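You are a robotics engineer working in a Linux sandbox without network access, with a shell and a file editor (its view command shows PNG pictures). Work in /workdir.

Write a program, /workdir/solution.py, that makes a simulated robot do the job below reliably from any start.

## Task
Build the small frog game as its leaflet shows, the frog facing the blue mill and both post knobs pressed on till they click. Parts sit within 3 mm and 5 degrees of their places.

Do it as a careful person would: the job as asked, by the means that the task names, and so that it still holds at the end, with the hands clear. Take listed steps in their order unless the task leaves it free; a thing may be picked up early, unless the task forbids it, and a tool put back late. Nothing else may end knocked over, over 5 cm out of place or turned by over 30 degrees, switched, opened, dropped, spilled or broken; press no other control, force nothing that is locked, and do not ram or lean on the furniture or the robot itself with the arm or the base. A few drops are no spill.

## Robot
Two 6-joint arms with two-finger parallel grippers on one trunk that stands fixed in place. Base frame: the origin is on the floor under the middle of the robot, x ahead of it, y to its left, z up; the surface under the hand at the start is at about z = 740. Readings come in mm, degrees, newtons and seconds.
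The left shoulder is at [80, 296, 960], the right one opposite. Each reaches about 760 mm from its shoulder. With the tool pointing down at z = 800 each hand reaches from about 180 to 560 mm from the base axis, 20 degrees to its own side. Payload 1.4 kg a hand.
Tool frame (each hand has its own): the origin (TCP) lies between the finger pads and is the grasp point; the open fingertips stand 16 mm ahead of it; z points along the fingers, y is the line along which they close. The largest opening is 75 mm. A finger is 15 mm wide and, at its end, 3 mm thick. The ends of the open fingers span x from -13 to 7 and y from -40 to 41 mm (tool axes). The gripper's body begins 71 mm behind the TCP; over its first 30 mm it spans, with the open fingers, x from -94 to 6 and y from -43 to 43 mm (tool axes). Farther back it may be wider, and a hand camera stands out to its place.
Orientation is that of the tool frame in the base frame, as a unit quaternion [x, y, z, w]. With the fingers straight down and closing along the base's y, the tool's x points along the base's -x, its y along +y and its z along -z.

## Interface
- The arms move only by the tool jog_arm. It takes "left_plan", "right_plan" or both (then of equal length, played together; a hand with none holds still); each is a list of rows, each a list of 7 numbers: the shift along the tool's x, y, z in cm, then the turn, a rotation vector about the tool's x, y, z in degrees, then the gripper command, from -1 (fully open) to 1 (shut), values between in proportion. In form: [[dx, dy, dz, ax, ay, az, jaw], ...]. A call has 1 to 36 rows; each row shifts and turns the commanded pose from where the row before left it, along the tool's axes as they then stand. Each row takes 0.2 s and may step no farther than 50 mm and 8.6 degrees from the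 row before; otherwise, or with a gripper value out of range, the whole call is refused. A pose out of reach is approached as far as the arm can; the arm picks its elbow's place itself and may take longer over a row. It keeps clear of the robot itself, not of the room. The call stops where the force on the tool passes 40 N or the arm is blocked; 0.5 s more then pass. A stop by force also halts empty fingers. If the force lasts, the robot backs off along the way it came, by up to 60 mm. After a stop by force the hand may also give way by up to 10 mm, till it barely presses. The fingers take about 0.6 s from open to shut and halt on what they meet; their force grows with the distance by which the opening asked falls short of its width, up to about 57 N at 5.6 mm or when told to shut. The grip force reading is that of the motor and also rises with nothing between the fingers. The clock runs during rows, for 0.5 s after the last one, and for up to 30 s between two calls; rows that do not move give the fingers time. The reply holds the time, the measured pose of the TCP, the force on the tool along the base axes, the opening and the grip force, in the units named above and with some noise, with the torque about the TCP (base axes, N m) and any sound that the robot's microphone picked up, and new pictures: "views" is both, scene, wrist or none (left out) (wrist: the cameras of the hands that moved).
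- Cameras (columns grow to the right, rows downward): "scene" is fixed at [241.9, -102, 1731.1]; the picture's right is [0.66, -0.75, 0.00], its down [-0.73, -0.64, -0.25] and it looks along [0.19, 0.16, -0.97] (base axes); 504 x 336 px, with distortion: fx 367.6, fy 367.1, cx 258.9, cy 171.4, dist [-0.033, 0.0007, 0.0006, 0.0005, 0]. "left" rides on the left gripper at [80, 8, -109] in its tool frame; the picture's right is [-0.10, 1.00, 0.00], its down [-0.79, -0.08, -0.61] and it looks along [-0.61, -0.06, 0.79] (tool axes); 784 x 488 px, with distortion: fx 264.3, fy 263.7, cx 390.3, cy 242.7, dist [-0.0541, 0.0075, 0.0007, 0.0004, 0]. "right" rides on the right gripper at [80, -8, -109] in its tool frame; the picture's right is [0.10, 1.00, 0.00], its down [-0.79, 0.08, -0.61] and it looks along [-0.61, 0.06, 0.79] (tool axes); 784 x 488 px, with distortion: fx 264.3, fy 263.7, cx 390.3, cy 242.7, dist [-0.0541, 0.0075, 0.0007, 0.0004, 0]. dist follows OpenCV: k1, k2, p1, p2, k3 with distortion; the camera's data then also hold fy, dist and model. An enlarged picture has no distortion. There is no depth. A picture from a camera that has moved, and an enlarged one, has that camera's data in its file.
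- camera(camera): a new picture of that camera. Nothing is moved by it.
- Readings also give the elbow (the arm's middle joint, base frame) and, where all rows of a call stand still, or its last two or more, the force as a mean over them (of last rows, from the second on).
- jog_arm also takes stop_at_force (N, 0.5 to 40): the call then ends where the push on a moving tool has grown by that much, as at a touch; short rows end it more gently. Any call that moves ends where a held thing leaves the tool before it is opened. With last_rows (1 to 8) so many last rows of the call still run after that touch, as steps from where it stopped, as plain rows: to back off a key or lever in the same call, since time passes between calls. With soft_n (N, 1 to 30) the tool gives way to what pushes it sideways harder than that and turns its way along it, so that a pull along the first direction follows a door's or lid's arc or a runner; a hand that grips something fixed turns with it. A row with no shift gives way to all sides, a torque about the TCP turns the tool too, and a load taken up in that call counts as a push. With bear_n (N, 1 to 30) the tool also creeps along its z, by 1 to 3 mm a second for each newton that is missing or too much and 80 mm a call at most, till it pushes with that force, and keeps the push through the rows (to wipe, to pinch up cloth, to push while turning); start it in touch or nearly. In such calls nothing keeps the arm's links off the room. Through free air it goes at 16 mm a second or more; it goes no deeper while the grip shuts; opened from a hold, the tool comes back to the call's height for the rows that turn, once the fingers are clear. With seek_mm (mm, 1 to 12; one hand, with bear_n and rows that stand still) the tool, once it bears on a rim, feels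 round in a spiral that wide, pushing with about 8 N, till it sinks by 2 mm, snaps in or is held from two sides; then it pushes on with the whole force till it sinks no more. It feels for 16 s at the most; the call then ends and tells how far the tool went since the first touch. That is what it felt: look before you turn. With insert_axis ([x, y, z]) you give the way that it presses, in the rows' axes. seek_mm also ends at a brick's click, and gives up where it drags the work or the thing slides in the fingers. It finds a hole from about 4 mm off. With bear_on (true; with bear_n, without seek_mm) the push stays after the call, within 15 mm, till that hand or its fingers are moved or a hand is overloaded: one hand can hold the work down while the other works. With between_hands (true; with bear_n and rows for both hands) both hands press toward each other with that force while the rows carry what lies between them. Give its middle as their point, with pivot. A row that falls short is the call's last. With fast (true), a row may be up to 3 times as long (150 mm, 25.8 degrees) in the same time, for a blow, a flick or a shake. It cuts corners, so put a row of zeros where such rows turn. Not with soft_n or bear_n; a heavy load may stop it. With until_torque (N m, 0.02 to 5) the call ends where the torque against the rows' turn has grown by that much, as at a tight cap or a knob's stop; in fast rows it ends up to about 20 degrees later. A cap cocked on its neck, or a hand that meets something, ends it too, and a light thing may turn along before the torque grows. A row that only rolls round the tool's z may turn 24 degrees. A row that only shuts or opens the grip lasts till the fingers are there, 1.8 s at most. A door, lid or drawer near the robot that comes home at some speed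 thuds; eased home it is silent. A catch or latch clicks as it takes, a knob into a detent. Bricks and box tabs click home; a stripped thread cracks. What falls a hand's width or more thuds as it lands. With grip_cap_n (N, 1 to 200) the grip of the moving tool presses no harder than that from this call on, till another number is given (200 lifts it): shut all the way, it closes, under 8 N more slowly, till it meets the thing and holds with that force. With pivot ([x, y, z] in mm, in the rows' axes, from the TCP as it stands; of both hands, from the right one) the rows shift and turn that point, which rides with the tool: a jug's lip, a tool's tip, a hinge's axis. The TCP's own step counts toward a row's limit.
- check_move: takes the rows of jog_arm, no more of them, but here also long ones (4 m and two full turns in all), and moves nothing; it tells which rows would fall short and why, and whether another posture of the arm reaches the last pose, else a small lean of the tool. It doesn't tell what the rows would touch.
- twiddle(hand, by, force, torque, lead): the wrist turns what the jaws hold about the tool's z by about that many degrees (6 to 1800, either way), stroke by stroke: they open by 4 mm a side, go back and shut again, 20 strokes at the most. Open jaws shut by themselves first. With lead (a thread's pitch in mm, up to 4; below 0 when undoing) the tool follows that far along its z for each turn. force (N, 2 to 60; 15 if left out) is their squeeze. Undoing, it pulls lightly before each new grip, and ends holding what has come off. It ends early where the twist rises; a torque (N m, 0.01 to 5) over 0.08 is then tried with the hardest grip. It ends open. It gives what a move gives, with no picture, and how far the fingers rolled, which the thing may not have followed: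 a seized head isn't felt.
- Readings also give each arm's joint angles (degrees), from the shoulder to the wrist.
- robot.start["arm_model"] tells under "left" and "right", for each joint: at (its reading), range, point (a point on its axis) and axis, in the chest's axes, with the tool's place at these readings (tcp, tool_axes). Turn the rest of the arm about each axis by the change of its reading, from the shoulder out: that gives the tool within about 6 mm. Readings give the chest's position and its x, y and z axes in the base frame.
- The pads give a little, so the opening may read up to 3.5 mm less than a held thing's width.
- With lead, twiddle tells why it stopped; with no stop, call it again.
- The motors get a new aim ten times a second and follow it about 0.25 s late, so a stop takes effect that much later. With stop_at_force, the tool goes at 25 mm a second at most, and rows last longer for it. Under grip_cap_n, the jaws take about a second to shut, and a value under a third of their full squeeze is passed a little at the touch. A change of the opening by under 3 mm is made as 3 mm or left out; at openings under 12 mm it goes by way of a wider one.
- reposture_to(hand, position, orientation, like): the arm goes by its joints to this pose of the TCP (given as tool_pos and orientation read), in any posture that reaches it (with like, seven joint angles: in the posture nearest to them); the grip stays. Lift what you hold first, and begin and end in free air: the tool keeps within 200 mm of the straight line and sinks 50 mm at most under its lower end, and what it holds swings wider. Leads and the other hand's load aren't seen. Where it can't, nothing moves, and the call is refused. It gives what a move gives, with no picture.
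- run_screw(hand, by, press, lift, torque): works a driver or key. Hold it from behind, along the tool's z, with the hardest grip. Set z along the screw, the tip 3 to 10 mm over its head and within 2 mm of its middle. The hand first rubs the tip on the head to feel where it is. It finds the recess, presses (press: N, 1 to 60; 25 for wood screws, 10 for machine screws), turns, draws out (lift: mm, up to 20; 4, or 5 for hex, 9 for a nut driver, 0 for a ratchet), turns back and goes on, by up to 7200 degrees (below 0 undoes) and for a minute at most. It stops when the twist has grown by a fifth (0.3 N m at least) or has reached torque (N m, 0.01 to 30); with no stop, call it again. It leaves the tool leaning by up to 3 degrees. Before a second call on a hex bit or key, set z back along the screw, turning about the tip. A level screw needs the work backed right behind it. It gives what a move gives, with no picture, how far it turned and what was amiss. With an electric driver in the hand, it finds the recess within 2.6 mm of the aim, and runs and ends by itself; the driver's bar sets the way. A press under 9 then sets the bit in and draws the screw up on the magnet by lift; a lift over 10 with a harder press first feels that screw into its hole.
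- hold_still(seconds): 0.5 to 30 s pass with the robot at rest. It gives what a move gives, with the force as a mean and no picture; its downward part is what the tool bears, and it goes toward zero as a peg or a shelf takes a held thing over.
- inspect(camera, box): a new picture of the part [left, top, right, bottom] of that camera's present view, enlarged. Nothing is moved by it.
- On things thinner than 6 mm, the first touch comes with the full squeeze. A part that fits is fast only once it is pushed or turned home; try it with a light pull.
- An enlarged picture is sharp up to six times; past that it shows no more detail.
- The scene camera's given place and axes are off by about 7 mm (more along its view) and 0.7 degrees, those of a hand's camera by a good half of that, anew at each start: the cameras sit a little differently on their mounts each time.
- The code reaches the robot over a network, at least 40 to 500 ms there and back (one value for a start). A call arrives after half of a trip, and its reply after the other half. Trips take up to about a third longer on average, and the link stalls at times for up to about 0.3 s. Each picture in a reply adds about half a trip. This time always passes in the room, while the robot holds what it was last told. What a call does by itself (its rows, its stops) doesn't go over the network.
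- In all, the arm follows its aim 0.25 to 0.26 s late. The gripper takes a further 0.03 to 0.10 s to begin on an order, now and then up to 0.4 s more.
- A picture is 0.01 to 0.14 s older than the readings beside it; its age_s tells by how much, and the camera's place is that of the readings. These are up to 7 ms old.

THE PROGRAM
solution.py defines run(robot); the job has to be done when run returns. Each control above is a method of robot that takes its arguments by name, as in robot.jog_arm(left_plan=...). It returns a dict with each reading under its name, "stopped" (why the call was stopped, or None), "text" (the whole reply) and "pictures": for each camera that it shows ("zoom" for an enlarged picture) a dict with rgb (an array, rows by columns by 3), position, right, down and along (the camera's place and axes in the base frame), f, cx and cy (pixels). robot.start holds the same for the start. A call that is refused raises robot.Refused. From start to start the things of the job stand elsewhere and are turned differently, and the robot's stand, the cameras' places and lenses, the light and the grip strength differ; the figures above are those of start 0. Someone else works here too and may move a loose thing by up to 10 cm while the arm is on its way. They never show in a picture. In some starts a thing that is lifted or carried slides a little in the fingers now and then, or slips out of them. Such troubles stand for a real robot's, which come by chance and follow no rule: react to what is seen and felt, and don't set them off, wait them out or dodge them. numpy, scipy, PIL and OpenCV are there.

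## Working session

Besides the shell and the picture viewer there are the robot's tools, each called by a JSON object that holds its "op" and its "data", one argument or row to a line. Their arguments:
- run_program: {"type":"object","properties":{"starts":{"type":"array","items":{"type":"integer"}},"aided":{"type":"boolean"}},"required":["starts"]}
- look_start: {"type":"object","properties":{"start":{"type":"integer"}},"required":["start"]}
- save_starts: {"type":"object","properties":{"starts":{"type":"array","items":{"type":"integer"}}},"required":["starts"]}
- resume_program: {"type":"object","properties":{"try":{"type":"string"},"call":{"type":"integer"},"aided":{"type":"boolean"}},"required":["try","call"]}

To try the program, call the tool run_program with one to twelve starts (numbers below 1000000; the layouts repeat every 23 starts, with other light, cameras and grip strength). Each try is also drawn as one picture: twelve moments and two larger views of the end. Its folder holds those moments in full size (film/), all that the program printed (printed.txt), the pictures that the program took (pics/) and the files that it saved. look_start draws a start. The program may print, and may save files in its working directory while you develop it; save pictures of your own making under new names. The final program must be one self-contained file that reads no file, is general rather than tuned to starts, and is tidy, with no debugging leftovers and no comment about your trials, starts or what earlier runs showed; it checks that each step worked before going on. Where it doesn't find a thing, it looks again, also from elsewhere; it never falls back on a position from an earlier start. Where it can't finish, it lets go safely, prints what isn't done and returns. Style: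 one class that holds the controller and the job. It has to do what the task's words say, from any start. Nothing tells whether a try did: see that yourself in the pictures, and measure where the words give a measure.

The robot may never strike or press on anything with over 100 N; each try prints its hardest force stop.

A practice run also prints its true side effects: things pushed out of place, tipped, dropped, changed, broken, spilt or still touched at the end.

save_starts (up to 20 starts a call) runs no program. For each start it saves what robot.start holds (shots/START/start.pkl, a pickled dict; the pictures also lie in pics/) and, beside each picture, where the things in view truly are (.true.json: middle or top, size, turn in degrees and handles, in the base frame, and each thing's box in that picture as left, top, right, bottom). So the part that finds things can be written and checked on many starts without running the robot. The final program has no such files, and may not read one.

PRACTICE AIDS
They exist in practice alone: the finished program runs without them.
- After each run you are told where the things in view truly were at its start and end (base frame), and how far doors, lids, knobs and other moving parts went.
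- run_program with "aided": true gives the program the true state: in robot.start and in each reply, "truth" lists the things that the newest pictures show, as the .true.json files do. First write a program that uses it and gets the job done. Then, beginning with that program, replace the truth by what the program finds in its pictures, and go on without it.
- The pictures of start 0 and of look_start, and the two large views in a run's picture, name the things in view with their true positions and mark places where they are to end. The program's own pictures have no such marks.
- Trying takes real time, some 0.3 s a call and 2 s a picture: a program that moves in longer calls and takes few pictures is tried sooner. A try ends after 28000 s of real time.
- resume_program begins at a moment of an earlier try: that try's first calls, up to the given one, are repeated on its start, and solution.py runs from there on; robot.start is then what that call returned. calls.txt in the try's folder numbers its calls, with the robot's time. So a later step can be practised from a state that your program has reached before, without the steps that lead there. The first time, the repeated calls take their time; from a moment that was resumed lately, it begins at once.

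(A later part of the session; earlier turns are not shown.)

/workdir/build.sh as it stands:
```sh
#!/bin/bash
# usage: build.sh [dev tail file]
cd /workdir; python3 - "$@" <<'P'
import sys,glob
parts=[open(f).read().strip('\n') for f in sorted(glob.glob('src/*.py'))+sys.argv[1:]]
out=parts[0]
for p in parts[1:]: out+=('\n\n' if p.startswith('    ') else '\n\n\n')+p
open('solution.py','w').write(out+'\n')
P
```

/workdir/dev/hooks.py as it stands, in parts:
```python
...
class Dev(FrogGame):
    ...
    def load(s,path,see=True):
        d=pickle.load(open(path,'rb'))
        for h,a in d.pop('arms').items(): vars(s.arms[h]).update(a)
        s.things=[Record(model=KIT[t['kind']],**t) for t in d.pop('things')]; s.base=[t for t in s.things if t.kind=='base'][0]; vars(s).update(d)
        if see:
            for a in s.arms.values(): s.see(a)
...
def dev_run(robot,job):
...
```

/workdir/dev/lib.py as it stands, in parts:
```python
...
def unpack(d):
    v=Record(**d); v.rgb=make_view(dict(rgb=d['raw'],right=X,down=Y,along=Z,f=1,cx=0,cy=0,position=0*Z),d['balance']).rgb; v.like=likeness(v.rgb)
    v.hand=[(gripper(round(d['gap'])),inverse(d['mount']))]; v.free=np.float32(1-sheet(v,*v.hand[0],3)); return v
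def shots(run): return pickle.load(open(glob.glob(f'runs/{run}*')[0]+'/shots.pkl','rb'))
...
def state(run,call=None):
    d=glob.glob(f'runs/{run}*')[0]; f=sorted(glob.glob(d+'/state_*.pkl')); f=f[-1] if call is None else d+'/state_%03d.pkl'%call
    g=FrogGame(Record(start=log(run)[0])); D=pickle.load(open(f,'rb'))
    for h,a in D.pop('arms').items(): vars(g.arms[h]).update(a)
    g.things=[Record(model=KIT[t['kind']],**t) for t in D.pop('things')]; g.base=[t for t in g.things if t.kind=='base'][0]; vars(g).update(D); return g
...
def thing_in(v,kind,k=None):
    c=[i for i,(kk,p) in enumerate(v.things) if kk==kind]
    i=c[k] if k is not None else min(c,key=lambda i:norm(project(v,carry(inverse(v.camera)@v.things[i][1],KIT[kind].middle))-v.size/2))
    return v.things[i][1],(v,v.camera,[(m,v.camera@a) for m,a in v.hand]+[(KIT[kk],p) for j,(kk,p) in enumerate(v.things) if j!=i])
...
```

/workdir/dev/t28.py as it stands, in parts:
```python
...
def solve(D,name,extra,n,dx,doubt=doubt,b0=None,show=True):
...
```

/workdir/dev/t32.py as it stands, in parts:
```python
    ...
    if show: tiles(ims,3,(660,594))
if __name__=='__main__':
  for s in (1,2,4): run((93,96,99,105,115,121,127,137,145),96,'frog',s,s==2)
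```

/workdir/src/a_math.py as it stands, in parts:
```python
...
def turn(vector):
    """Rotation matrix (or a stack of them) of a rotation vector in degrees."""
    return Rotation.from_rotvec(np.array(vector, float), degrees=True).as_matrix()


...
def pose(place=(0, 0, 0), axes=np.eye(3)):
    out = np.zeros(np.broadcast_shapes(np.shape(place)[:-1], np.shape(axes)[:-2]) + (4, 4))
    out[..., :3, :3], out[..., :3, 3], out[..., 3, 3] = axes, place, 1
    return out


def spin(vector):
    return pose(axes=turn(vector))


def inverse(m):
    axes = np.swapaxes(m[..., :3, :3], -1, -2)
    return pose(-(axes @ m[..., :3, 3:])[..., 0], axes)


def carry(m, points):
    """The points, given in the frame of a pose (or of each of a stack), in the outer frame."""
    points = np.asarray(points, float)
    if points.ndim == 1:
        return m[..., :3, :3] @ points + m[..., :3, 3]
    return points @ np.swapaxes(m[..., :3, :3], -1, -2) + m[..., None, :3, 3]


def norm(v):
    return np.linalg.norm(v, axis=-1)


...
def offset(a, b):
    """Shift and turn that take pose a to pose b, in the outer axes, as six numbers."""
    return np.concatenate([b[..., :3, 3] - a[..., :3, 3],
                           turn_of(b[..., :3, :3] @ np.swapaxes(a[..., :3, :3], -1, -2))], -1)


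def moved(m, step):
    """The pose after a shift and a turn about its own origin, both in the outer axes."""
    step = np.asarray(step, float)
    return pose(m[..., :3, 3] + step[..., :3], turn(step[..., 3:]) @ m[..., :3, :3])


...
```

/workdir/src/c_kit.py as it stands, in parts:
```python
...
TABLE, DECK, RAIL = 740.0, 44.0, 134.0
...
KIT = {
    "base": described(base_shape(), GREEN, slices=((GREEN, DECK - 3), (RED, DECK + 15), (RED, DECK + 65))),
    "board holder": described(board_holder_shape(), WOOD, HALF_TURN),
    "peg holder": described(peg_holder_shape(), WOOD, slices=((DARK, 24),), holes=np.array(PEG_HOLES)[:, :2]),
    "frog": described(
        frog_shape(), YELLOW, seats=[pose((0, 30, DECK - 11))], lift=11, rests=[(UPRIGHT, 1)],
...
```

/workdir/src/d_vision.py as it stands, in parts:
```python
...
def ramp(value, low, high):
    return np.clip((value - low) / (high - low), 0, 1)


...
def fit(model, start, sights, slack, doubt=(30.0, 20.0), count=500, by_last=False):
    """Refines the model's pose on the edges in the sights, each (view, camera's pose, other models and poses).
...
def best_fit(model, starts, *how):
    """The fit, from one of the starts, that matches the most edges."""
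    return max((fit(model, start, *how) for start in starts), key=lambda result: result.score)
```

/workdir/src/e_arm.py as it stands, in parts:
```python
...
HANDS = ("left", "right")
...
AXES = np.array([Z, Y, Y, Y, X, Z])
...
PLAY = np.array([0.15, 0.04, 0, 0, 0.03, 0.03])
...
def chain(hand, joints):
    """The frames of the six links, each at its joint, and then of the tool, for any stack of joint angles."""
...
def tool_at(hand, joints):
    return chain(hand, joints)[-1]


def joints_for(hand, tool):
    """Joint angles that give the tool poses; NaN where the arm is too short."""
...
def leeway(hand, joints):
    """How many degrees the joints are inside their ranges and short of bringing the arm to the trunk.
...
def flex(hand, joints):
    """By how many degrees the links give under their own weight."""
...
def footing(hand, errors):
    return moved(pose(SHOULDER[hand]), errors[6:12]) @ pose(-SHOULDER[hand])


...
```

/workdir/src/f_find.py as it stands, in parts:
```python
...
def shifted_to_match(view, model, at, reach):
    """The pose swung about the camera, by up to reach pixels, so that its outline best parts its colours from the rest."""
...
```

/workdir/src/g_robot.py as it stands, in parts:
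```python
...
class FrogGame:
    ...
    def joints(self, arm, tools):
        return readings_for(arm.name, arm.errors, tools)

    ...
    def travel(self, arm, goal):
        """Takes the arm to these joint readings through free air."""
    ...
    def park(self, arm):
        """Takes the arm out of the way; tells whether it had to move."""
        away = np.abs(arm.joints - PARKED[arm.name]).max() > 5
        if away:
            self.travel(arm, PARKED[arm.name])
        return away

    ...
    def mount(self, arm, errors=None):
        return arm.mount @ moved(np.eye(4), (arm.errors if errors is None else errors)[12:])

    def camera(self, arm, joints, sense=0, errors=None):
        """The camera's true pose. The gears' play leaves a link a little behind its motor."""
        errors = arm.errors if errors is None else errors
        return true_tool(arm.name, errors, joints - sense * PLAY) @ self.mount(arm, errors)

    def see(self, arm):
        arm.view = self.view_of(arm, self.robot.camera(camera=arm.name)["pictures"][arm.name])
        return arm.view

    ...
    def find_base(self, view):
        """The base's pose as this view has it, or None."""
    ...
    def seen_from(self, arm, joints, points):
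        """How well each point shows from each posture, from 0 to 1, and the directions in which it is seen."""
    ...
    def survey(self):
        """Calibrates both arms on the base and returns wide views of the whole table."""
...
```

```bash
cd /workdir; cat > dev/t42.py <<'P'
exec(open('/workdir/dev/lib.py').read())
g=state('023'); B=pose((455,-80,740),turn(-90*Z)); m=KIT['bridge']; out=[]
for run in ('022','023','024'):
  for d in shots(run)[2:]:
    a=g.arms[d['arm']]; v=unpack(d); v.things=d['things']; v.camera=g.camera(a,v.joints,v.sense)
    if d['dist'] is not None and run!='024':
        r=fit(KIT['base'],g.base.pose,[(v,v.camera,[(mm,v.camera@x) for mm,x in v.hand])],10,count=1500); W=B
        if r.share<0.45 or r.points<250: continue
    elif d['dist'] is None and run=='024':
        at,s=thing_in(v,'bridge',0); at=[p for k,p in v.things if k=='bridge' and p[0,3]>600][0]; s=(v,v.camera,[(mm,v.camera@x) for mm,x in v.hand])
        r=best_fit(m,[shifted_to_match(v,m,pose(k*np.array([4,-3,0]))@at,150) for k in range(6)],[s],4,(30,1),800,True); W=pose((647,-306,740),at[:3,:3])
        if r.share<0.65: continue
    else: continue
    T=W@inverse(r.pose)@v.camera@inverse(g.mount(a)); R=tool_at(a.name,v.joints); out.append((a.name,v.joints,v.sense,T))
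    print(run,d['call'],a.name[0],v.joints.round(),'tcp',offset(R,T).round(1),'dq',(joints_for(a.name,T)-v.joints).round(1))
pickle.dump(out,open('dev/errs1.pkl','wb'))
P
python3 dev/t42.py | sed 's/  */ /g'
```

```text
022 7 r [-12. -2. 90. 65. 0. -0.] tcp [-0.4 4.6 -8.4 3. 4.6 -4.8] dq [ 0.1 4.3 -3.6 4.4 0.1 5.3]
022 13 l [-52. 34. 66. 55. -32. 89.] tcp [-2. -5.5 0.9 2.3 -1.5 -1.3] dq [-1.1 0.6 -0.1 -0.4 -2.2 1.5]
022 19 l [-35. 22. 75. 87. 12. -45.] tcp [-0.2 -2.2 -2.6 1. -2.2 -2.2] dq [-1.4 -0.2 0.2 -1. -2.1 0.6]
022 21 l [24. -2. 98. 87. 16. 11.] tcp [-0.6 4. -2.1 1.1 -1.5 -2.7] dq [ 0.1 -0.8 0.8 -1.1 -0.5 2.8]
022 23 l [-32. 38. 58. 44. 29. -76.] tcp [-1.8 -2.5 -6.1 1.8 -3. -0.7] dq [-0.9 -0.5 1.3 -1.4 -2.5 2.1]
022 25 l [-40. 32. 52. 57. 27. 103.] tcp [-1. -4.6 -2.5 1.5 -2.8 -0.8] dq [-1.1 -0.1 1. -1.2 -2.5 1.8]
022 27 l [-35. 21. 73. 45. 8. 55.] tcp [-2.4 -4.9 0.8 2.1 -2.4 -1.3] dq [-1.5 -0.4 0.9 -1. -2.5 1.9]
022 29 l [-64. 9. 87. 58. -18. 25.] tcp [-1.3 -5. -0.3 2. -2.4 -1.6] dq [-1.8 1.1 -0.4 -0.3 -2.8 1.2]
022 32 r [ 21. 27. 64. 83. 18. -46.] tcp [ -2.2 -10.6 -2.9 -1.7 2.9 -5.2] dq [-1.4 4. -5. 5.6 0.8 4. ]
022 34 r [36. 7. 88. 89. 11. 36.] tcp [ 4.3 -13.5 -1.7 -3.5 2. -5.3] dq [-2.6 2.8 -1.9 3.4 1.4 2.9]
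022 36 r [ 41. 44. 48. 84. 35. -98.] tcp [ 4.5 -17.8 -5.6 -2.2 1. -4.3] dq [-1.7 3.4 -4.2 4.8 1.1 3.1]
022 38 r [ -4. 11. 86. 54. -4. -100.] tcp [ -3.1 -3.4 -14.6 2.4 5.3 -4.7] dq [-0.3 4.4 -4.8 5.6 0.2 4.8]
022 40 r [ 62. 7. 90. 73. 12. -109.] tcp [ 10.1 -27.1 -9.4 -4.1 2. -5.2] dq [-3.4 1.6 -0.4 3.7 0.5 1.9]
022 42 r [ 17. 39. 42. 71. 3. -110.] tcp [ -3.1 -9.7 -17.1 0.1 5.2 -4.8] dq [-0.7 5.4 -7.9 7.7 0.3 4.4]
022 44 r [ 43. 28. 63. 74. 11. -89.] tcp [ 2. -20.5 -11.1 -3. 3.4 -5.2] dq [-1.9 3.2 -3.2 5.1 0.7 3.3]
022 68 r [49. 24. 79. 71. -1. 30.] tcp [ 5.7 -19.8 -5.2 -4.9 2.8 -5.4] dq [-2.5 2.6 -2.1 5. 1.3 2.8]
022 79 r [28. 48. 38. 89. 0. 23.] tcp [-1.7 -9.5 -3.7 -3.2 4.1 -5.1] dq [-0.9 5.3 -8.2 8.1 1.1 4.1]
022 82 r [27. 54. 44. 77. -2. 20.] tcp [ -1.6 -11.4 -3.4 -3.3 4.5 -5.1] dq [-1.1 5.2 -8.3 8.6 1.1 3.9]
022 88 r [28. 49. 53. 69. 1. 23.] tcp [ 0.1 -13.7 -5.3 -2.8 4.6 -5.3] dq [-1.6 4.6 -7. 7.8 0.8 3.7]
022 99 r [28. 47. 51. 72. 1. 22.] tcp [ -0.2 -13.2 -5.9 -2.8 4.5 -5.3] dq [-1.5 4.6 -6.8 7.6 0.8 3.8]
022 103 r [ -2. 43. 56. 75. -0. -46.] tcp [-4.3 1.1 -2.7 0. 5.1 -5.1] dq [-0.1 5.6 -8.9 8.4 0.5 5. ]
022 116 r [ 39. 31. 68. 76. -2. -56.] tcp [ -0.1 -19.9 -4.6 -4.1 3.7 -5.4] dq [-2. 3.5 -3.9 5.9 1.1 3.4]
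022 119 r [ 39. 38. 71. 65. -1. -56.] tcp [ 0.5 -20.8 -4. -4.2 3.6 -5.5] dq [-2. 3.4 -4.5 6.4 1.2 3.4]
022 128 r [ 39. 38. 71. 66. -1. -56.] tcp [ -0.7 -18.7 -5.1 -4.2 3.7 -5.2] dq [-1.7 3.6 -4.4 6.3 1.1 3.4]
022 132 r [ -3. 27. 81. 68. 1. -22.] tcp [-1.9 1. -0.9 -0.1 4.9 -5.1] dq [-0.2 4.5 -6. 6.4 0.5 4.9]
023 134 r [ -3. 27. 81. 68. 1. -22.] tcp [-2.1 1.1 -0.7 -0.2 5. -5.1] dq [-0.1 4.5 -6. 6.5 0.6 4.9]
023 145 r [ 33. 25. 78. 72. 1. -60.] tcp [ -1.4 -17.5 -4.5 -3.4 3.8 -5.5] dq [-1.9 3.5 -3.6 5.3 1. 3.5]
023 148 r [ 33. 32. 83. 60. -0. -61.] tcp [ -1.7 -16.8 -3.5 -3.6 3.8 -5.2] dq [-1.7 3.4 -4.3 6. 1.2 3.5]
023 156 r [ 33. 33. 83. 59. 1. -60.] tcp [ -1.5 -17.5 -4.5 -3.5 3.8 -5.3] dq [-1.9 3.5 -4.1 5.8 1. 3.4]
023 160 r [ 33. 32. 84. 58. 0. -61.] tcp [ -1.1 -18.2 -3.7 -3.5 3.8 -5.4] dq [-2. 3.4 -4.2 6. 1.1 3.4]
023 167 r [ 33. 31. 83. 61. 0. -61.] tcp [ -1.3 -17.9 -4.5 -3.5 3.8 -5.4] dq [-1.9 3.5 -4.1 5.7 1.1 3.4]
024 173 r [ 4. 33. 72. 47. 27. 48.] tcp [-0. 1.1 -7.6 1.4 3. -4.5] dq [-0. 4.1 -6.3 7.5 0.4 5.4]
024 176 r [ 4. 40. 57. 55. 27. 49.] tcp [ 0.2 0.3 -7.9 1.2 3.1 -4.6] dq [-0. 5.1 -8.4 8.8 0.6 5.4]
024 179 r [ 4. 45. 47. 60. 27. 48.] tcp [-2.4 2.3 -8.7 0.9 3.2 -4.8] dq [ 0.3 5.5 -9.3 9.5 1.1 5.8]
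024 182 r [ 4. 51. 37. 65. 27. 49.] tcp [ -6.2 4.3 -10.4 1.2 3.5 -4.4] dq [ 0.4 5.6 -9.6 9.9 0.7 5.7]
024 185 r [ 4. 56. 26. 70. 27. 49.] tcp [-11.2 9. -12.5 0.9 3.4 -4.2] dq [ 1. 4.8 -7.8 9.1 1. 6. ]
024 188 r [ 4. 61. 15. 76. 27. 48.] tcp [-15.3 12.7 -13.8 1.2 3.8 -4. ] dq [ 1.4 7. -12.3 11.9 0.9 6.2]
024 194 r [ 4. 46. 48. 40. -0. -0.] tcp [ -6.3 4.2 -14.8 3. 5.6 -4.2] dq [ 0.2 4.1 -6.8 8.1 0.7 5.6]
024 197 r [ 4. 33. 73. 27. 0. -0.] tcp [ -1.1 1. -15.9 3. 5.8 -4.2] dq [-0.2 4.4 -6.5 7.8 0.4 5.2]
024 200 r [ 4. 33. 72. 47. -0. 90.] tcp [ 1.9 -2.5 -11.8 1.1 5.4 -5.5] dq [ 0.1 4.1 -5.9 7.1 1.1 5.6]
024 203 r [ 4. 45. 47. 60. 0. 90.] tcp [ -0.9 -1.7 -11.8 1.3 5.5 -5.4] dq [ 0.1 4.9 -8. 8.5 0.8 5.7]
024 206 r [ 4. 55. 27. 70. -0. 90.] tcp [ -8.9 4.6 -14.8 1.4 6. -5.1] dq [ 0.7 4.9 -7.9 8.9 0.7 6.1]
```

```bash
cd /workdir; cat > dev/t43.py <<'P'
exec(open('/workdir/dev/lib.py').read())
D=[d for d in pickle.load(open('dev/errs1.pkl','rb')) if d[0]=='right']; h='right'
Q=np.array([d[1]-d[2]*PLAY for d in D]); T=np.array([d[3] for d in D]); W=np.ones((len(D),6))/np.repeat((0.7,0.2),3); W[-11:]*=(0.5,0.5,0.5,0.1,0.1,0.5)
def jac(q):
    F=chain(h,q); p=F[-1][:,:3,3]; A=np.stack([F[k][:,:3,:3]@AXES[k] for k in range(6)],1); O=np.stack([F[k][:,:3,3] for k in range(6)],1)
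    return np.concatenate([np.cross(A,p[:,None]-O)/1000,A],2).transpose(0,2,1)
def model(kind,v):
    e,c,p=v[:6],v[6:12],v[18:]; q=Q+e+flex(h,Q); tw=np.r_[c[:3]/1000,np.radians(c[3:])]
    if kind=='foot': return footing(h,v[:12])@tool_at(h,q)
    J=jac(Q if 'r' in kind.split('-')[1] else q)
    if kind.startswith('dls'):
        Wt=np.diag([1,1,1,p[1],p[1],p[1]]); Jw=Wt@J
        dq=(Jw.transpose(0,2,1)@np.linalg.solve(Jw@Jw.transpose(0,2,1)+(p[0]*0.01)**2*np.eye(6),np.broadcast_to(Wt@tw,(len(Q),6))[...,None]))[...,0]
    else:
        dq=np.linalg.solve(J,np.broadcast_to(tw,(len(Q),6))[...,None])[...,0]; n=np.degrees(np.abs(dq).max(1) if 'inf' in kind else norm(dq))
        dq=dq*(np.minimum(1,p[0]/n) if 'cap' in kind else np.tanh(n/p[0])*p[0]/n if 'tanh' in kind else 1/(1+(n/p[0])**2))[:,None]
    return tool_at(h,q+np.degrees(dq))
for kind,p0 in (('foot',[1,1]),('dls-r',[2,1]),('dls-t',[2,1]),('cap-r',[10,1]),('cap-t',[10,1]),('capinf-r',[8,1]),('tanh-r',[12,1]),('soft-r',[25,1])):
    def f(v): return np.r_[(offset(T,model(kind,v)@moved(np.eye(4),v[12:18]))*W).ravel(),v[:18]/np.r_[[3]*6,[20]*3,[1]*3,[1]*3,[.5]*3],(v[18:]-p0)*0.01]
    r=least_squares(f,np.r_[0,0,0,4.7,0,5.5,19,-2,-3,np.zeros(9),p0],loss='soft_l1',f_scale=2); E=offset(T,model(kind,r.x)@moved(np.eye(4),r.x[12:18]))
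    print(kind,round(r.cost,1),r.x.round(1),'rms',np.sqrt((E[:-11]**2).mean(0)).round(2),'far',E[[-8,-7,-6,-1],:3].round().ravel())
P
python3 dev/t43.py | sed 's/  */ /g'
```

```text
foot 167.5 [ 0.4 0.2 -0.6 5.4 0.3 5.4 20.4 -5.5 -8.5 -0.3 -0.9 0. 0.8 -0.9 -2.1 0. 0.1 0.3 1. 1. ] rms [0.75 0.75 0.52 0.09 0.12 0.05] far [ 7. -6. -1. 11. -11. 1. 16. -14. 2. 11. -9. 1.]
dls-r 204.2 [ 0.5 -0.7 -0.2 5.3 0.8 5.5 22.3 -4.9 -7.3 -0.3 -0.4 0. 0.4 -1. -1.9 -0. 0.1 0.3 -0. 15. ] rms [0.53 0.9 1.42 0.25 0.11 0.08] far [ 5. -6. -3. 8. -11. -2. 4. -15. -4. 7. -10. -2.]
dls-t 195.3 [ 0.5 -0.6 -0.1 5. 0.6 5.4 21.5 -5.1 -6.5 -0.4 -0.2 -0.1 0.4 -0.9 -2. -0. 0.1 0.3 -0. 6.4] rms [0.48 0.91 1.36 0.24 0.11 0.06] far [ 5. -6. -3. 8. -11. -2. 4. -15. -4. 7. -9. -2.]
cap-r 152.0 [ 0.6 -0.3 -0.2 5. 0.8 5.2 22.4 -6.3 -5.1 -0.1 -0.5 -0.4 0.4 -0.5 -2.4 -0. 0.1 0.2 9.6 1. ] rms [0.64 0.79 1.42 0.23 0.12 0.08] far [ 0. -4. -2. 1. -7. 1. 1. -9. 3. 0. -6. 1.]
cap-t 143.7 [ 0.6 -0.2 -0.3 5. 0.6 5.2 21.6 -6.4 -5.2 -0.2 -0.4 -0.5 0.4 -0.5 -2.3 -0. 0.1 0.2 9.5 1. ] rms [0.63 0.81 1.37 0.21 0.12 0.07] far [ 0. -4. -2. 1. -7. 1. 1. -9. 3. 1. -6. 1.]
capinf-r 151.3 [ 0.6 -0.3 -0.1 4.9 0.8 5.3 22.4 -6.3 -4.9 -0.2 -0.5 -0.4 0.4 -0.5 -2.3 -0. 0.1 0.2 7.8 1. ] rms [0.66 0.79 1.41 0.24 0.11 0.08] far [ 0. -4. -2. 1. -7. 1. 1. -9. 3. 0. -6. 1.]
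tanh-r 168.1 [ 0.7 -0.2 -0.8 5.6 0.8 5.3 24.4 -7.8 -7.9 -0.1 -0.6 -0.5 0.3 -0.3 -2.7 -0. 0.1 0.2 11.7 1. ] rms [1.07 0.9 1.35 0.21 0.12 0.08] far [ 2. -4. -2. 3. -8. 1. 1. -10. 4. 2. -7. 1.]
soft-r 166.1 [ 0.7 -0.1 -0.8 5.5 0.8 5.3 24.3 -7.8 -7.4 -0.1 -0.6 -0.5 0.3 -0.3 -2.6 -0. 0.1 0.2 20.8 1. ] rms [1.07 0.89 1.35 0.21 0.12 0.08] far [ 1. -4. -2. 2. -8. 1. 0. -9. 4. 2. -7. 1.]
```

```bash
cd /workdir; cat > dev/t43.py <<'P'
exec(open('/workdir/dev/lib.py').read())
D=[d for d in pickle.load(open('dev/errs1.pkl','rb')) if d[0]=='right']; h='right'
Q=np.array([d[1]-d[2]*PLAY for d in D]); T=np.array([d[3] for d in D]); W=np.ones((len(D),6))/np.repeat((0.7,0.2),3); W[-11:]*=(0.5,0.5,0.5,0.1,0.1,0.5)
def jac(q):
    F=chain(h,q); p=F[-1][:,:3,3]; A=np.stack([F[k][:,:3,:3]@AXES[k] for k in range(6)],1); O=np.stack([F[k][:,:3,3] for k in range(6)],1)
    return np.concatenate([np.cross(A,p[:,None]-O)/1000,A],2).transpose(0,2,1)
def model(kind,v):
    e,c,p=v[:6],v[6:12],v[18:]; q=Q+e+flex(h,Q); t0=tool_at(h,q); t1=footing(h,v[:12])@t0
    if kind=='foot': return t1
    tw=offset(t0,t1)*np.repeat((1e-3,np.pi/180),3); J=jac(q)
    dq=np.degrees(np.linalg.solve(J,tw[...,None])[...,0])
    if 'q3' in kind: s=ramp(Q[:,2],p[1],p[0]); return moved(t0,offset(t0,t1)*s[:,None])
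    n=np.abs(dq).max(1) if 'inf' in kind else norm(dq)
    s=np.minimum(1,p[0]/n) if 'cap' in kind else (1+(n/p[0])**p[1])**(-1/p[1])
    if 'cart' in kind: return moved(t0,offset(t0,t1)*s[:,None])
    return tool_at(h,q+dq*s[:,None])
for kind,p0 in (('foot',[1,1]),('q3',[50,5]),('cap',[10,1]),('capinf',[8,1]),('soft',[12,4]),('cap cart',[10,1]),('capinf cart',[8,1]),('soft cart',[12,4])):
    def f(v): return np.r_[(offset(T,model(kind,v)@moved(np.eye(4),v[12:18]))*W).ravel(),v[:18]/np.r_[[3]*6,[20]*3,[2]*3,[1]*3,[.5]*3],(v[18:]-p0)*0.01]
    r=least_squares(f,np.r_[1,0,0,4.7,0,5.5,19,-2,-3,0,-.8,-1,np.zeros(6),p0],loss='soft_l1',f_scale=2); E=offset(T,model(kind,r.x)@moved(np.eye(4),r.x[12:18]))
    print(kind,round(r.cost,1),r.x.round(1),'rms',np.sqrt((E[:-11]**2).mean(0)).round(2),'far',E[[-11,-8,-7,-6,-1],:3].round().ravel())
P
python3 dev/t43.py | sed 's/  */ /g'
```

```text
foot 167.2 [ 0.3 0.3 -0.6 5.4 0.3 5.4 20.4 -5.5 -8.5 -0.3 -0.9 0.1 0.8 -0.9 -2.1 0. 0.1 0.3 1. 1. ] rms [0.75 0.75 0.52 0.09 0.12 0.05] far [ 1. -1. -3. 7. -6. -1. 11. -11. 1. 16. -14. 2. 11. -9. 1.]
q3 83.0 [ 1.7 0.2 -0.3 5. 0.3 5.4 20.5 -5.3 -6.3 -0.3 -0.9 -1.3 0.4 -0.7 -1.4 0. 0.1 0.2 40.6 11.4] rms [0.56 0.68 0.52 0.09 0.12 0.06] far [ 1. -2. -3. 5. -5. -1. 2. -3. -0. -2. 1. -0. 1. -2. 0.]
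cap 61.4 [ 2. 0.3 -0.4 5. 0.3 5.4 20.7 -4.6 -5.9 -0.3 -0.9 -1.6 0.1 -0.6 -1.2 0. 0.1 0.2 10.1 1. ] rms [0.37 0.68 0.48 0.09 0.13 0.07] far [ 1. -2. -3. 1. -1. -1. 2. -2. 0. 1. -0. 0. -0. -0. 0.]
capinf 58.5 [ 1.9 0.2 -0.4 5. 0.3 5.4 20.6 -4.4 -5.7 -0.3 -0.9 -1.6 0.2 -0.5 -1. 0. 0.1 0.2 8. 1. ] rms [0.32 0.67 0.47 0.1 0.12 0.07] far [ 1. -2. -3. 1. -1. -1. 1. -2. 0. 1. -0. 0. -1. 0. 0.]
soft 61.7 [ 2. 0.3 -0.4 5. 0.3 5.4 20.7 -4.5 -5.9 -0.3 -0.9 -1.6 0.2 -0.6 -1.2 0. 0.1 0.2 10.1 66.6] rms [0.37 0.68 0.48 0.09 0.13 0.07] far [ 1. -2. -3. 1. -1. -1. 2. -2. 0. 1. -0. 0. -0. -0. 0.]
cap cart 62.8 [ 1.9 0.3 -0.4 5.1 0.3 5.4 20.4 -5.6 -6.5 -0.3 -0.9 -1.6 0.3 -0.6 -1.4 0. 0. 0.2 9.4 1. ] rms [0.42 0.65 0.5 0.09 0.12 0.06] far [ 2. -2. -3. 2. -1. -1. 2. -2. 0. 2. -0. 1. 0. -0. 0.]
capinf cart 60.7 [ 1.9 0.2 -0.4 5.1 0.3 5.4 20.4 -5.4 -6.2 -0.3 -0.9 -1.5 0.3 -0.6 -1.1 0. 0.1 0.2 7.5 1. ] rms [0.44 0.64 0.5 0.09 0.11 0.07] far [ 2. -2. -3. 1. -1. -1. 2. -2. 0. 2. -1. 1. -0. 0. 0.]
soft cart 62.9 [ 1.9 0.3 -0.4 5.1 0.3 5.4 20.4 -5.6 -6.4 -0.3 -0.9 -1.6 0.3 -0.6 -1.4 0. 0.1 0.2 9.4 52.9] rms [0.4 0.65 0.5 0.09 0.12 0.07] far [ 2. -2. -3. 2. -1. -1. 2. -2. 0. 2. -0. 1. 0. -0. 0.]
```

```bash
cd /workdir; cat > dev/e10.py <<'P'
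def job(g):
    g.survey(); out=[]
    corners=carry(g.base.pose,[(x,y,DECK+35) for x in (-70,70) for y in (-70,50)])
    for a in g.arms.values():
        g.park(a.other)
        J=g.random.uniform((-65,-15,12,5,-45,-110),(65,75,100,98,45,110),(200000,6)); T=tool_at(a.name,J)
        P=carry(T,[(0,62,-68),(0,-62,-68),(-94,62,-68),(-94,-62,-68),(0,41,16),(0,-41,16),(95,0,-110)]); lo=P[...,2].min(1)
        ok=(lo>TABLE+185)&(lo<TABLE+330)&(T[:,2,2]<-0.5)&(P[...,0].min(1)>150)&(P[...,0].max(1)<640)&(np.abs(P[...,1]).max(1)<480)&(leeway(a.name,J)>1); J=J[ok]
        q,_=g.seen_from(a,J,corners); J=J[q.min(1)>0.45]; print(len(J),J[:,2].min())
        for j3 in (14,18,22,26,30,35,40,46,54,64,76,90,20,28,38):
            j=J[np.abs(J[:,2]-j3).argmin()]; J=J[np.abs(J-j).max(1)>8]; g.travel(a,j); v=g.see(a); at=g.find_base(v)
            if at is not None: out.append(dict(hand=a.name,joints=v.joints,sense=v.sense,seen=inverse(v.camera)@at,mount=a.mount,errors=a.errors))
    pickle.dump(out,open('cal.pkl','wb')); print(len(out))
def run(robot): dev_run(robot,job)
P
./build.sh dev/hooks.py dev/e10.py
```

```text
(no output)
```

{"op": "run_program", "data": {
  "starts": [1,6,9]
}}

```text
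start 1: the program ran to its end; ended at 267 s after 107 calls; force stops 0; side effects: none; picture: runs/025_start1/film.png
truly, at the start (base frame, mm): small frog game base middle [455.0, -80.0, 818.0], turned -90.0 degrees; brass frog middle [308.0, -13.0, 777.0], turned -76.0 degrees; blue mill middle [510.0, -351.0, 753.0], turned 38.0 degrees; yellow bridge middle [431.0, -336.0, 760.0], turned -166.0 degrees; sloping side board middle [457.0, 72.0, 785.0], turned 9.0 degrees; yellow bridge middle [647.0, -306.0, 760.0], turned 126.0 degrees; sloping side board middle [451.0, 109.0, 785.0], turned 9.0 degrees; lettered back board middle [445.0, 147.0, 794.0], turned 9.0 degrees; top rail middle [316.0, -44.0, 746.0], turned -83.0 degrees; yellow sun middle [371.0, -356.0, 766.0], turned -135.0 degrees; post knob middle [504.0, 253.0, 753.0], turned 42.0 degrees; post knob middle [595.0, 32.0, 753.0], turned 137.0 degrees; brass follower middle [340.0, 500.0, 745.0], turned -90.0 degrees; peg holder middle [415.0, -260.0, 752.0], turned -90.0 degrees; piston wing nut middle [430.0, 470.0, 751.0], turned -90.0 degrees; piston spacer middle [340.0, 600.0, 752.0], turned -90.0 degrees
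truly, at the end (base frame, mm): small frog game base middle [455.0, -80.0, 818.0], turned -90.0 degrees; brass frog middle [308.0, -13.0, 777.0], turned -76.0 degrees; blue mill middle [510.0, -351.0, 753.0], turned 38.0 degrees; yellow bridge middle [431.0, -336.0, 760.0], turned -166.0 degrees; sloping side board middle [457.0, 72.0, 785.0], turned 9.0 degrees; yellow bridge middle [647.0, -306.0, 760.0], turned 126.0 degrees; sloping side board middle [451.0, 109.0, 785.0], turned 9.0 degrees; lettered back board middle [445.0, 147.0, 794.0], turned 9.0 degrees; top rail middle [316.0, -44.0, 746.0], turned -83.0 degrees; yellow sun middle [371.0, -356.0, 766.0], turned -135.0 degrees; post knob middle [504.0, 253.0, 753.0], turned 42.0 degrees; post knob middle [595.0, 32.0, 753.0], turned 137.0 degrees; brass follower middle [340.0, 500.0, 745.0], turned -90.0 degrees; piston wing nut middle [430.0, 470.0, 751.0], turned -90.0 degrees; board holder middle [451.0, 109.0, 754.0], turned 9.0 degrees; piston spacer middle [340.0, 600.0, 752.0], turned -90.0 degrees
232 12.081598921716498
534 12.62337262186944
30
end call 107 t=267 cpu=58

start 6: the program ran to its end; ended at 270 s after 106 calls; force stops 0; side effects: none; picture: runs/025_start6/film.png
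truly, at the start (base frame, mm): small frog game base middle [446.0, 58.0, 818.0], turned -94.0 degrees; brass frog middle [310.0, -201.0, 764.0], turned 63.0 degrees; blue mill middle [389.0, -223.0, 753.0], turned 103.0 degrees; yellow bridge middle [275.0, -47.0, 760.0], turned -55.0 degrees; sloping side board middle [526.0, 272.0, 785.0], turned -25.0 degrees; yellow bridge middle [456.0, -166.0, 760.0], turned 30.0 degrees; sloping side board middle [541.0, 307.0, 785.0], turned -25.0 degrees; lettered back board middle [557.0, 341.0, 794.0], turned -25.0 degrees; top rail middle [312.0, 70.0, 746.0], turned -90.0 degrees; yellow sun middle [603.0, 81.0, 766.0], turned -132.0 degrees; post knob middle [289.0, 306.0, 753.0], turned 91.0 degrees; post knob middle [342.0, 290.0, 753.0], turned 65.0 degrees; peg holder middle [415.0, -110.0, 752.0], turned -90.0 degrees; board holder middle [541.0, 307.0, 754.0], turned -25.0 degrees
truly, at the end (base frame, mm): small frog game base middle [446.0, 58.0, 818.0], turned -94.0 degrees; brass frog middle [310.0, -201.0, 764.0], turned 63.0 degrees; blue mill middle [389.0, -223.0, 753.0], turned 103.0 degrees; yellow bridge middle [275.0, -47.0, 760.0], turned -55.0 degrees; sloping side board middle [526.0, 272.0, 785.0], turned -25.0 degrees; yellow bridge middle [456.0, -166.0, 760.0], turned 30.0 degrees; sloping side board middle [541.0, 307.0, 785.0], turned -25.0 degrees; lettered back board middle [557.0, 341.0, 794.0], turned -25.0 degrees; top rail middle [312.0, 70.0, 746.0], turned -90.0 degrees; yellow sun middle [603.0, 81.0, 766.0], turned -132.0 degrees; post knob middle [289.0, 306.0, 753.0], turned 91.0 degrees; post knob middle [342.0, 290.0, 753.0], turned 65.0 degrees; peg holder middle [415.0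, -110.0, 752.0], turned -90.0 degrees; board holder middle [541.0, 307.0, 754.0], turned -25.0 degrees; frog game leaflet middle [751.0, -24.0, 873.0], turned -87.0 degrees
381 17.149243053786524
263 12.155353998720816
30
end call 106 t=270 cpu=56

start 9: the program ran to its end; ended at 309 s after 110 calls; force stops 0; side effects: none; picture: runs/025_start9/film.png
truly, at the start (base frame, mm): small frog game base middle [405.0, 70.0, 818.0], turned -90.0 degrees; brass frog middle [547.0, 83.0, 764.0], turned 86.0 degrees; blue mill middle [577.0, -192.0, 753.0], turned 161.0 degrees; yellow bridge middle [285.0, 115.0, 760.0], turned -92.0 degrees; sloping side board middle [379.0, 240.0, 785.0], turned -24.0 degrees; yellow bridge middle [225.0, 185.0, 760.0], turned -59.0 degrees; sloping side board middle [395.0, 274.0, 785.0], turned -24.0 degrees; lettered back board middle [410.0, 309.0, 794.0], turned -24.0 degrees; top rail middle [265.0, 65.0, 746.0], turned -89.0 degrees; yellow sun middle [229.0, -48.0, 766.0], turned 60.0 degrees; post knob middle [247.0, 278.0, 753.0], turned 173.0 degrees; post knob middle [214.0, 84.0, 753.0], turned 168.0 degrees; board holder middle [395.0, 274.0, 754.0], turned -24.0 degrees; peg holder middle [365.0, -110.0, 752.0], turned -90.0 degrees; piston wing nut middle [380.0, 620.0, 751.0], turned -90.0 degrees
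truly, at the end (base frame, mm): small frog game base middle [405.0, 70.0, 818.0], turned -90.0 degrees; brass frog middle [547.0, 83.0, 764.0], turned 86.0 degrees; blue mill middle [577.0, -192.0, 753.0], turned 161.0 degrees; yellow bridge middle [285.0, 115.0, 760.0], turned -92.0 degrees; sloping side board middle [379.0, 240.0, 785.0], turned -24.0 degrees; yellow bridge middle [225.0, 185.0, 760.0], turned -59.0 degrees; sloping side board middle [395.0, 274.0, 785.0], turned -24.0 degrees; lettered back board middle [410.0, 309.0, 794.0], turned -24.0 degrees; top rail middle [265.0, 65.0, 746.0], turned -89.0 degrees; yellow sun middle [229.0, -48.0, 766.0], turned 60.0 degrees; post knob middle [247.0, 278.0, 753.0], turned 173.0 degrees; post knob middle [214.0, 84.0, 753.0], turned 168.0 degrees; board holder middle [395.0, 274.0, 754.0], turned -24.0 degrees; peg holder middle [365.0, -110.0, 752.0], turned -90.0 degrees; piston wing nut middle [380.0, 620.0, 751.0], turned -90.0 degrees; brass follower middle [290.0, 650.0, 745.0], turned -90.0 degrees
384 14.779494382222587
226 12.524999659670398
30
end call 110 t=309 cpu=59
```

```bash
cd /workdir; cat > dev/t44.py <<'P'
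exec(open('/workdir/dev/lib.py').read())
SETS=[]
for st,B in ((1,(455,-80,-90)),(6,(446,58,-94)),(9,(405,70,-90))):
    D=pickle.load(open(f'runs/025_start{st}/cal.pkl','rb'))
    for h in HANDS:
        d=[x for x in D if x['hand']==h]; SETS.append(Record(st=st,h=h,B=B,Q=np.array([x['joints'] for x in d]),S=np.array([x['sense'] for x in d]),seen=np.array([x['seen'] for x in d]),mount=d[0]['mount'],e=d[0]['errors']))
def jac(h,q):
    F=chain(h,q); p=F[-1][:,:3,3]; A=np.stack([F[k][:,:3,:3]@AXES[k] for k in range(6)],1); O=np.stack([F[k][:,:3,3] for k in range(6)],1)
    return np.concatenate([np.cross(A,p[:,None]-O)/1000,A],2).transpose(0,2,1)
def model(s,kind,v,play=PLAY,fl=1,cap=8):
    h=s.h; Q=s.Q-s.S*play; q=Q+v[:6]+flex(h,Q)*fl; t0=tool_at(h,q); t1=footing(h,v[:12])@t0
    if kind=='foot': return t1
    tw=offset(t0,t1)*np.repeat((1e-3,np.pi/180),3); J=jac(h,Q if 'read' in kind else q)
    dq=np.degrees(np.linalg.solve(J,tw[...,None])[...,0])
    if 'exact' in kind: dq=np.where(np.isnan(joints_for(h,t1)),dq*9,joints_for(h,t1)-q)
    if 'two' in kind: dq=dq+np.degrees(np.linalg.solve(jac(h,q+dq*np.minimum(1,cap/np.abs(dq).max(1))[:,None]),(offset(tool_at(h,q+dq),t1)*np.repeat((1e-3,np.pi/180),3))[...,None])[...,0])
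    return tool_at(h,q+dq*np.minimum(1,cap/np.abs(dq).max(1))[:,None])
def solve(s,kind,**k):
    B=pose((*s.B[:2],800),turn(s.B[2]*Z))
    def E(v): return offset(B@spin(v[18]*Z),model(s,kind,v,**k)@s.mount@moved(np.eye(4),v[12:18])@s.seen@pose(60*Z))
    def f(v): return np.r_[(E(v)/np.repeat((0.6,0.15),3)).ravel(),v/np.r_[[3]*6,[20]*3,[2]*3,[1]*3,[.4]*3,0.3]]
    r=least_squares(f,np.r_[s.e,0],loss='soft_l1',f_scale=2,x_scale='jac'); return r,E(r.x)
if __name__=='__main__':
  for kind in ('foot','lin','lin read','exact'):
    R=[solve(s,kind) for s in SETS]; print(kind,[round(r.cost) for r,_ in R],np.sqrt(np.mean([E**2 for _,E in R],(0,1))))
    if kind=='lin':
        for (r,E),s in zip(R,SETS): print(' ',s.st,s.h,r.x.round(1),np.abs(E[:,:3]).max().round(1))
P
python3 dev/t44.py | sed 's/  */ /g'
```

```text
foot [17, 103, 9, 23, 16, 17] [1.13 0.57 0.43 0.1 0.13 0.06]
lin [18, 27, 9, 23, 17, 18] [0.36 0.39 0.39 0.11 0.13 0.05]
 1 left [-0.1 1. -1. -0.3 -1. 2.3 -3.7 -3.1 -3.4 0.1 -1.5 -0.3 0. 0.6 -0.9 0.2 0.1 0.1 -0.1] 1.1
 1 right [ 1.2 0.4 -0.3 4.9 0.2 5.5 20. -4.9 -4.5 -0.2 -1. -0.9 0.2 -0.2 -0.3 -0.1 0.1 0.1 -0. ] 1.2
 6 left [ 0.2 -0.2 -0.3 -0.5 -1.5 -0.3 -4.7 -5.5 -1. 0.1 -0.6 0. 0.2 -0.1 -0.8 -0.3 0.2 -0. 0. ] 1.1
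 6 right [ 0.6 0.3 -0.4 2.7 -0.2 0.4 12.8 -7.5 -3.3 -0. -0.9 0.1 0.1 0.3 0. 0.2 0.2 0.1 -0.1] 1.0
 9 left [-0.1 -0.1 -0.3 -0.4 -0.5 -3.2 -1.1 2.7 -1.1 -0. -0.6 -0.1 0.1 0.7 -0.4 0. 0.2 -0. -0. ] 1.1
 9 right [-0.2 0.3 -0.6 -0.9 -1.3 0.2 -3.2 -2.3 -2.3 -0.2 -1. 0. 0.3 -0.4 -0.3 -0.3 0. -0.1 0.1] 0.8
lin read [17, 23, 9, 23, 17, 18] [0.34 0.37 0.38 0.1 0.13 0.05]
exact [17, 68, 9, 23, 16, 17] [0.44 0.81 0.39 0.12 0.13 0.09]
```

```bash
cd /workdir; cat > dev/t45.py <<'P'
__name__='x'; exec(open('/workdir/dev/t44.py').read())
def tot(**k): return round(sum(solve(s,'lin read',**k)[0].cost for s in SETS),1)
print('ref',tot(),'fl0',tot(fl=0),'fl.5',tot(fl=.5),'fl1.5',tot(fl=1.5),'cap7',tot(cap=7),'cap9',tot(cap=9))
for j in range(6):
    print(j,[(round(PLAY[j]+d,2),tot(play=PLAY+d*np.eye(6)[j])) for d in (-0.08,0.08)])
P
python3 dev/t45.py
```

```text
ref 107.2 fl0 180.7 fl.5 129.6 fl1.5 116.8 cap7 108.1 cap9 110.6
0 [(np.float64(0.07), np.float64(139.9)), (np.float64(0.23), np.float64(154.9))]
1 [(np.float64(-0.04), np.float64(151.8)), (np.float64(0.12), np.float64(156.2))]
2 [(np.float64(-0.08), np.float64(120.6)), (np.float64(0.08), np.float64(125.6))]
3 [(np.float64(-0.08), np.float64(146.3)), (np.float64(0.08), np.float64(136.3))]
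4 [(np.float64(-0.05), np.float64(145.0)), (np.float64(0.11), np.float64(116.9))]
5 [(np.float64(-0.05), np.float64(119.8)), (np.float64(0.11), np.float64(123.7))]
```

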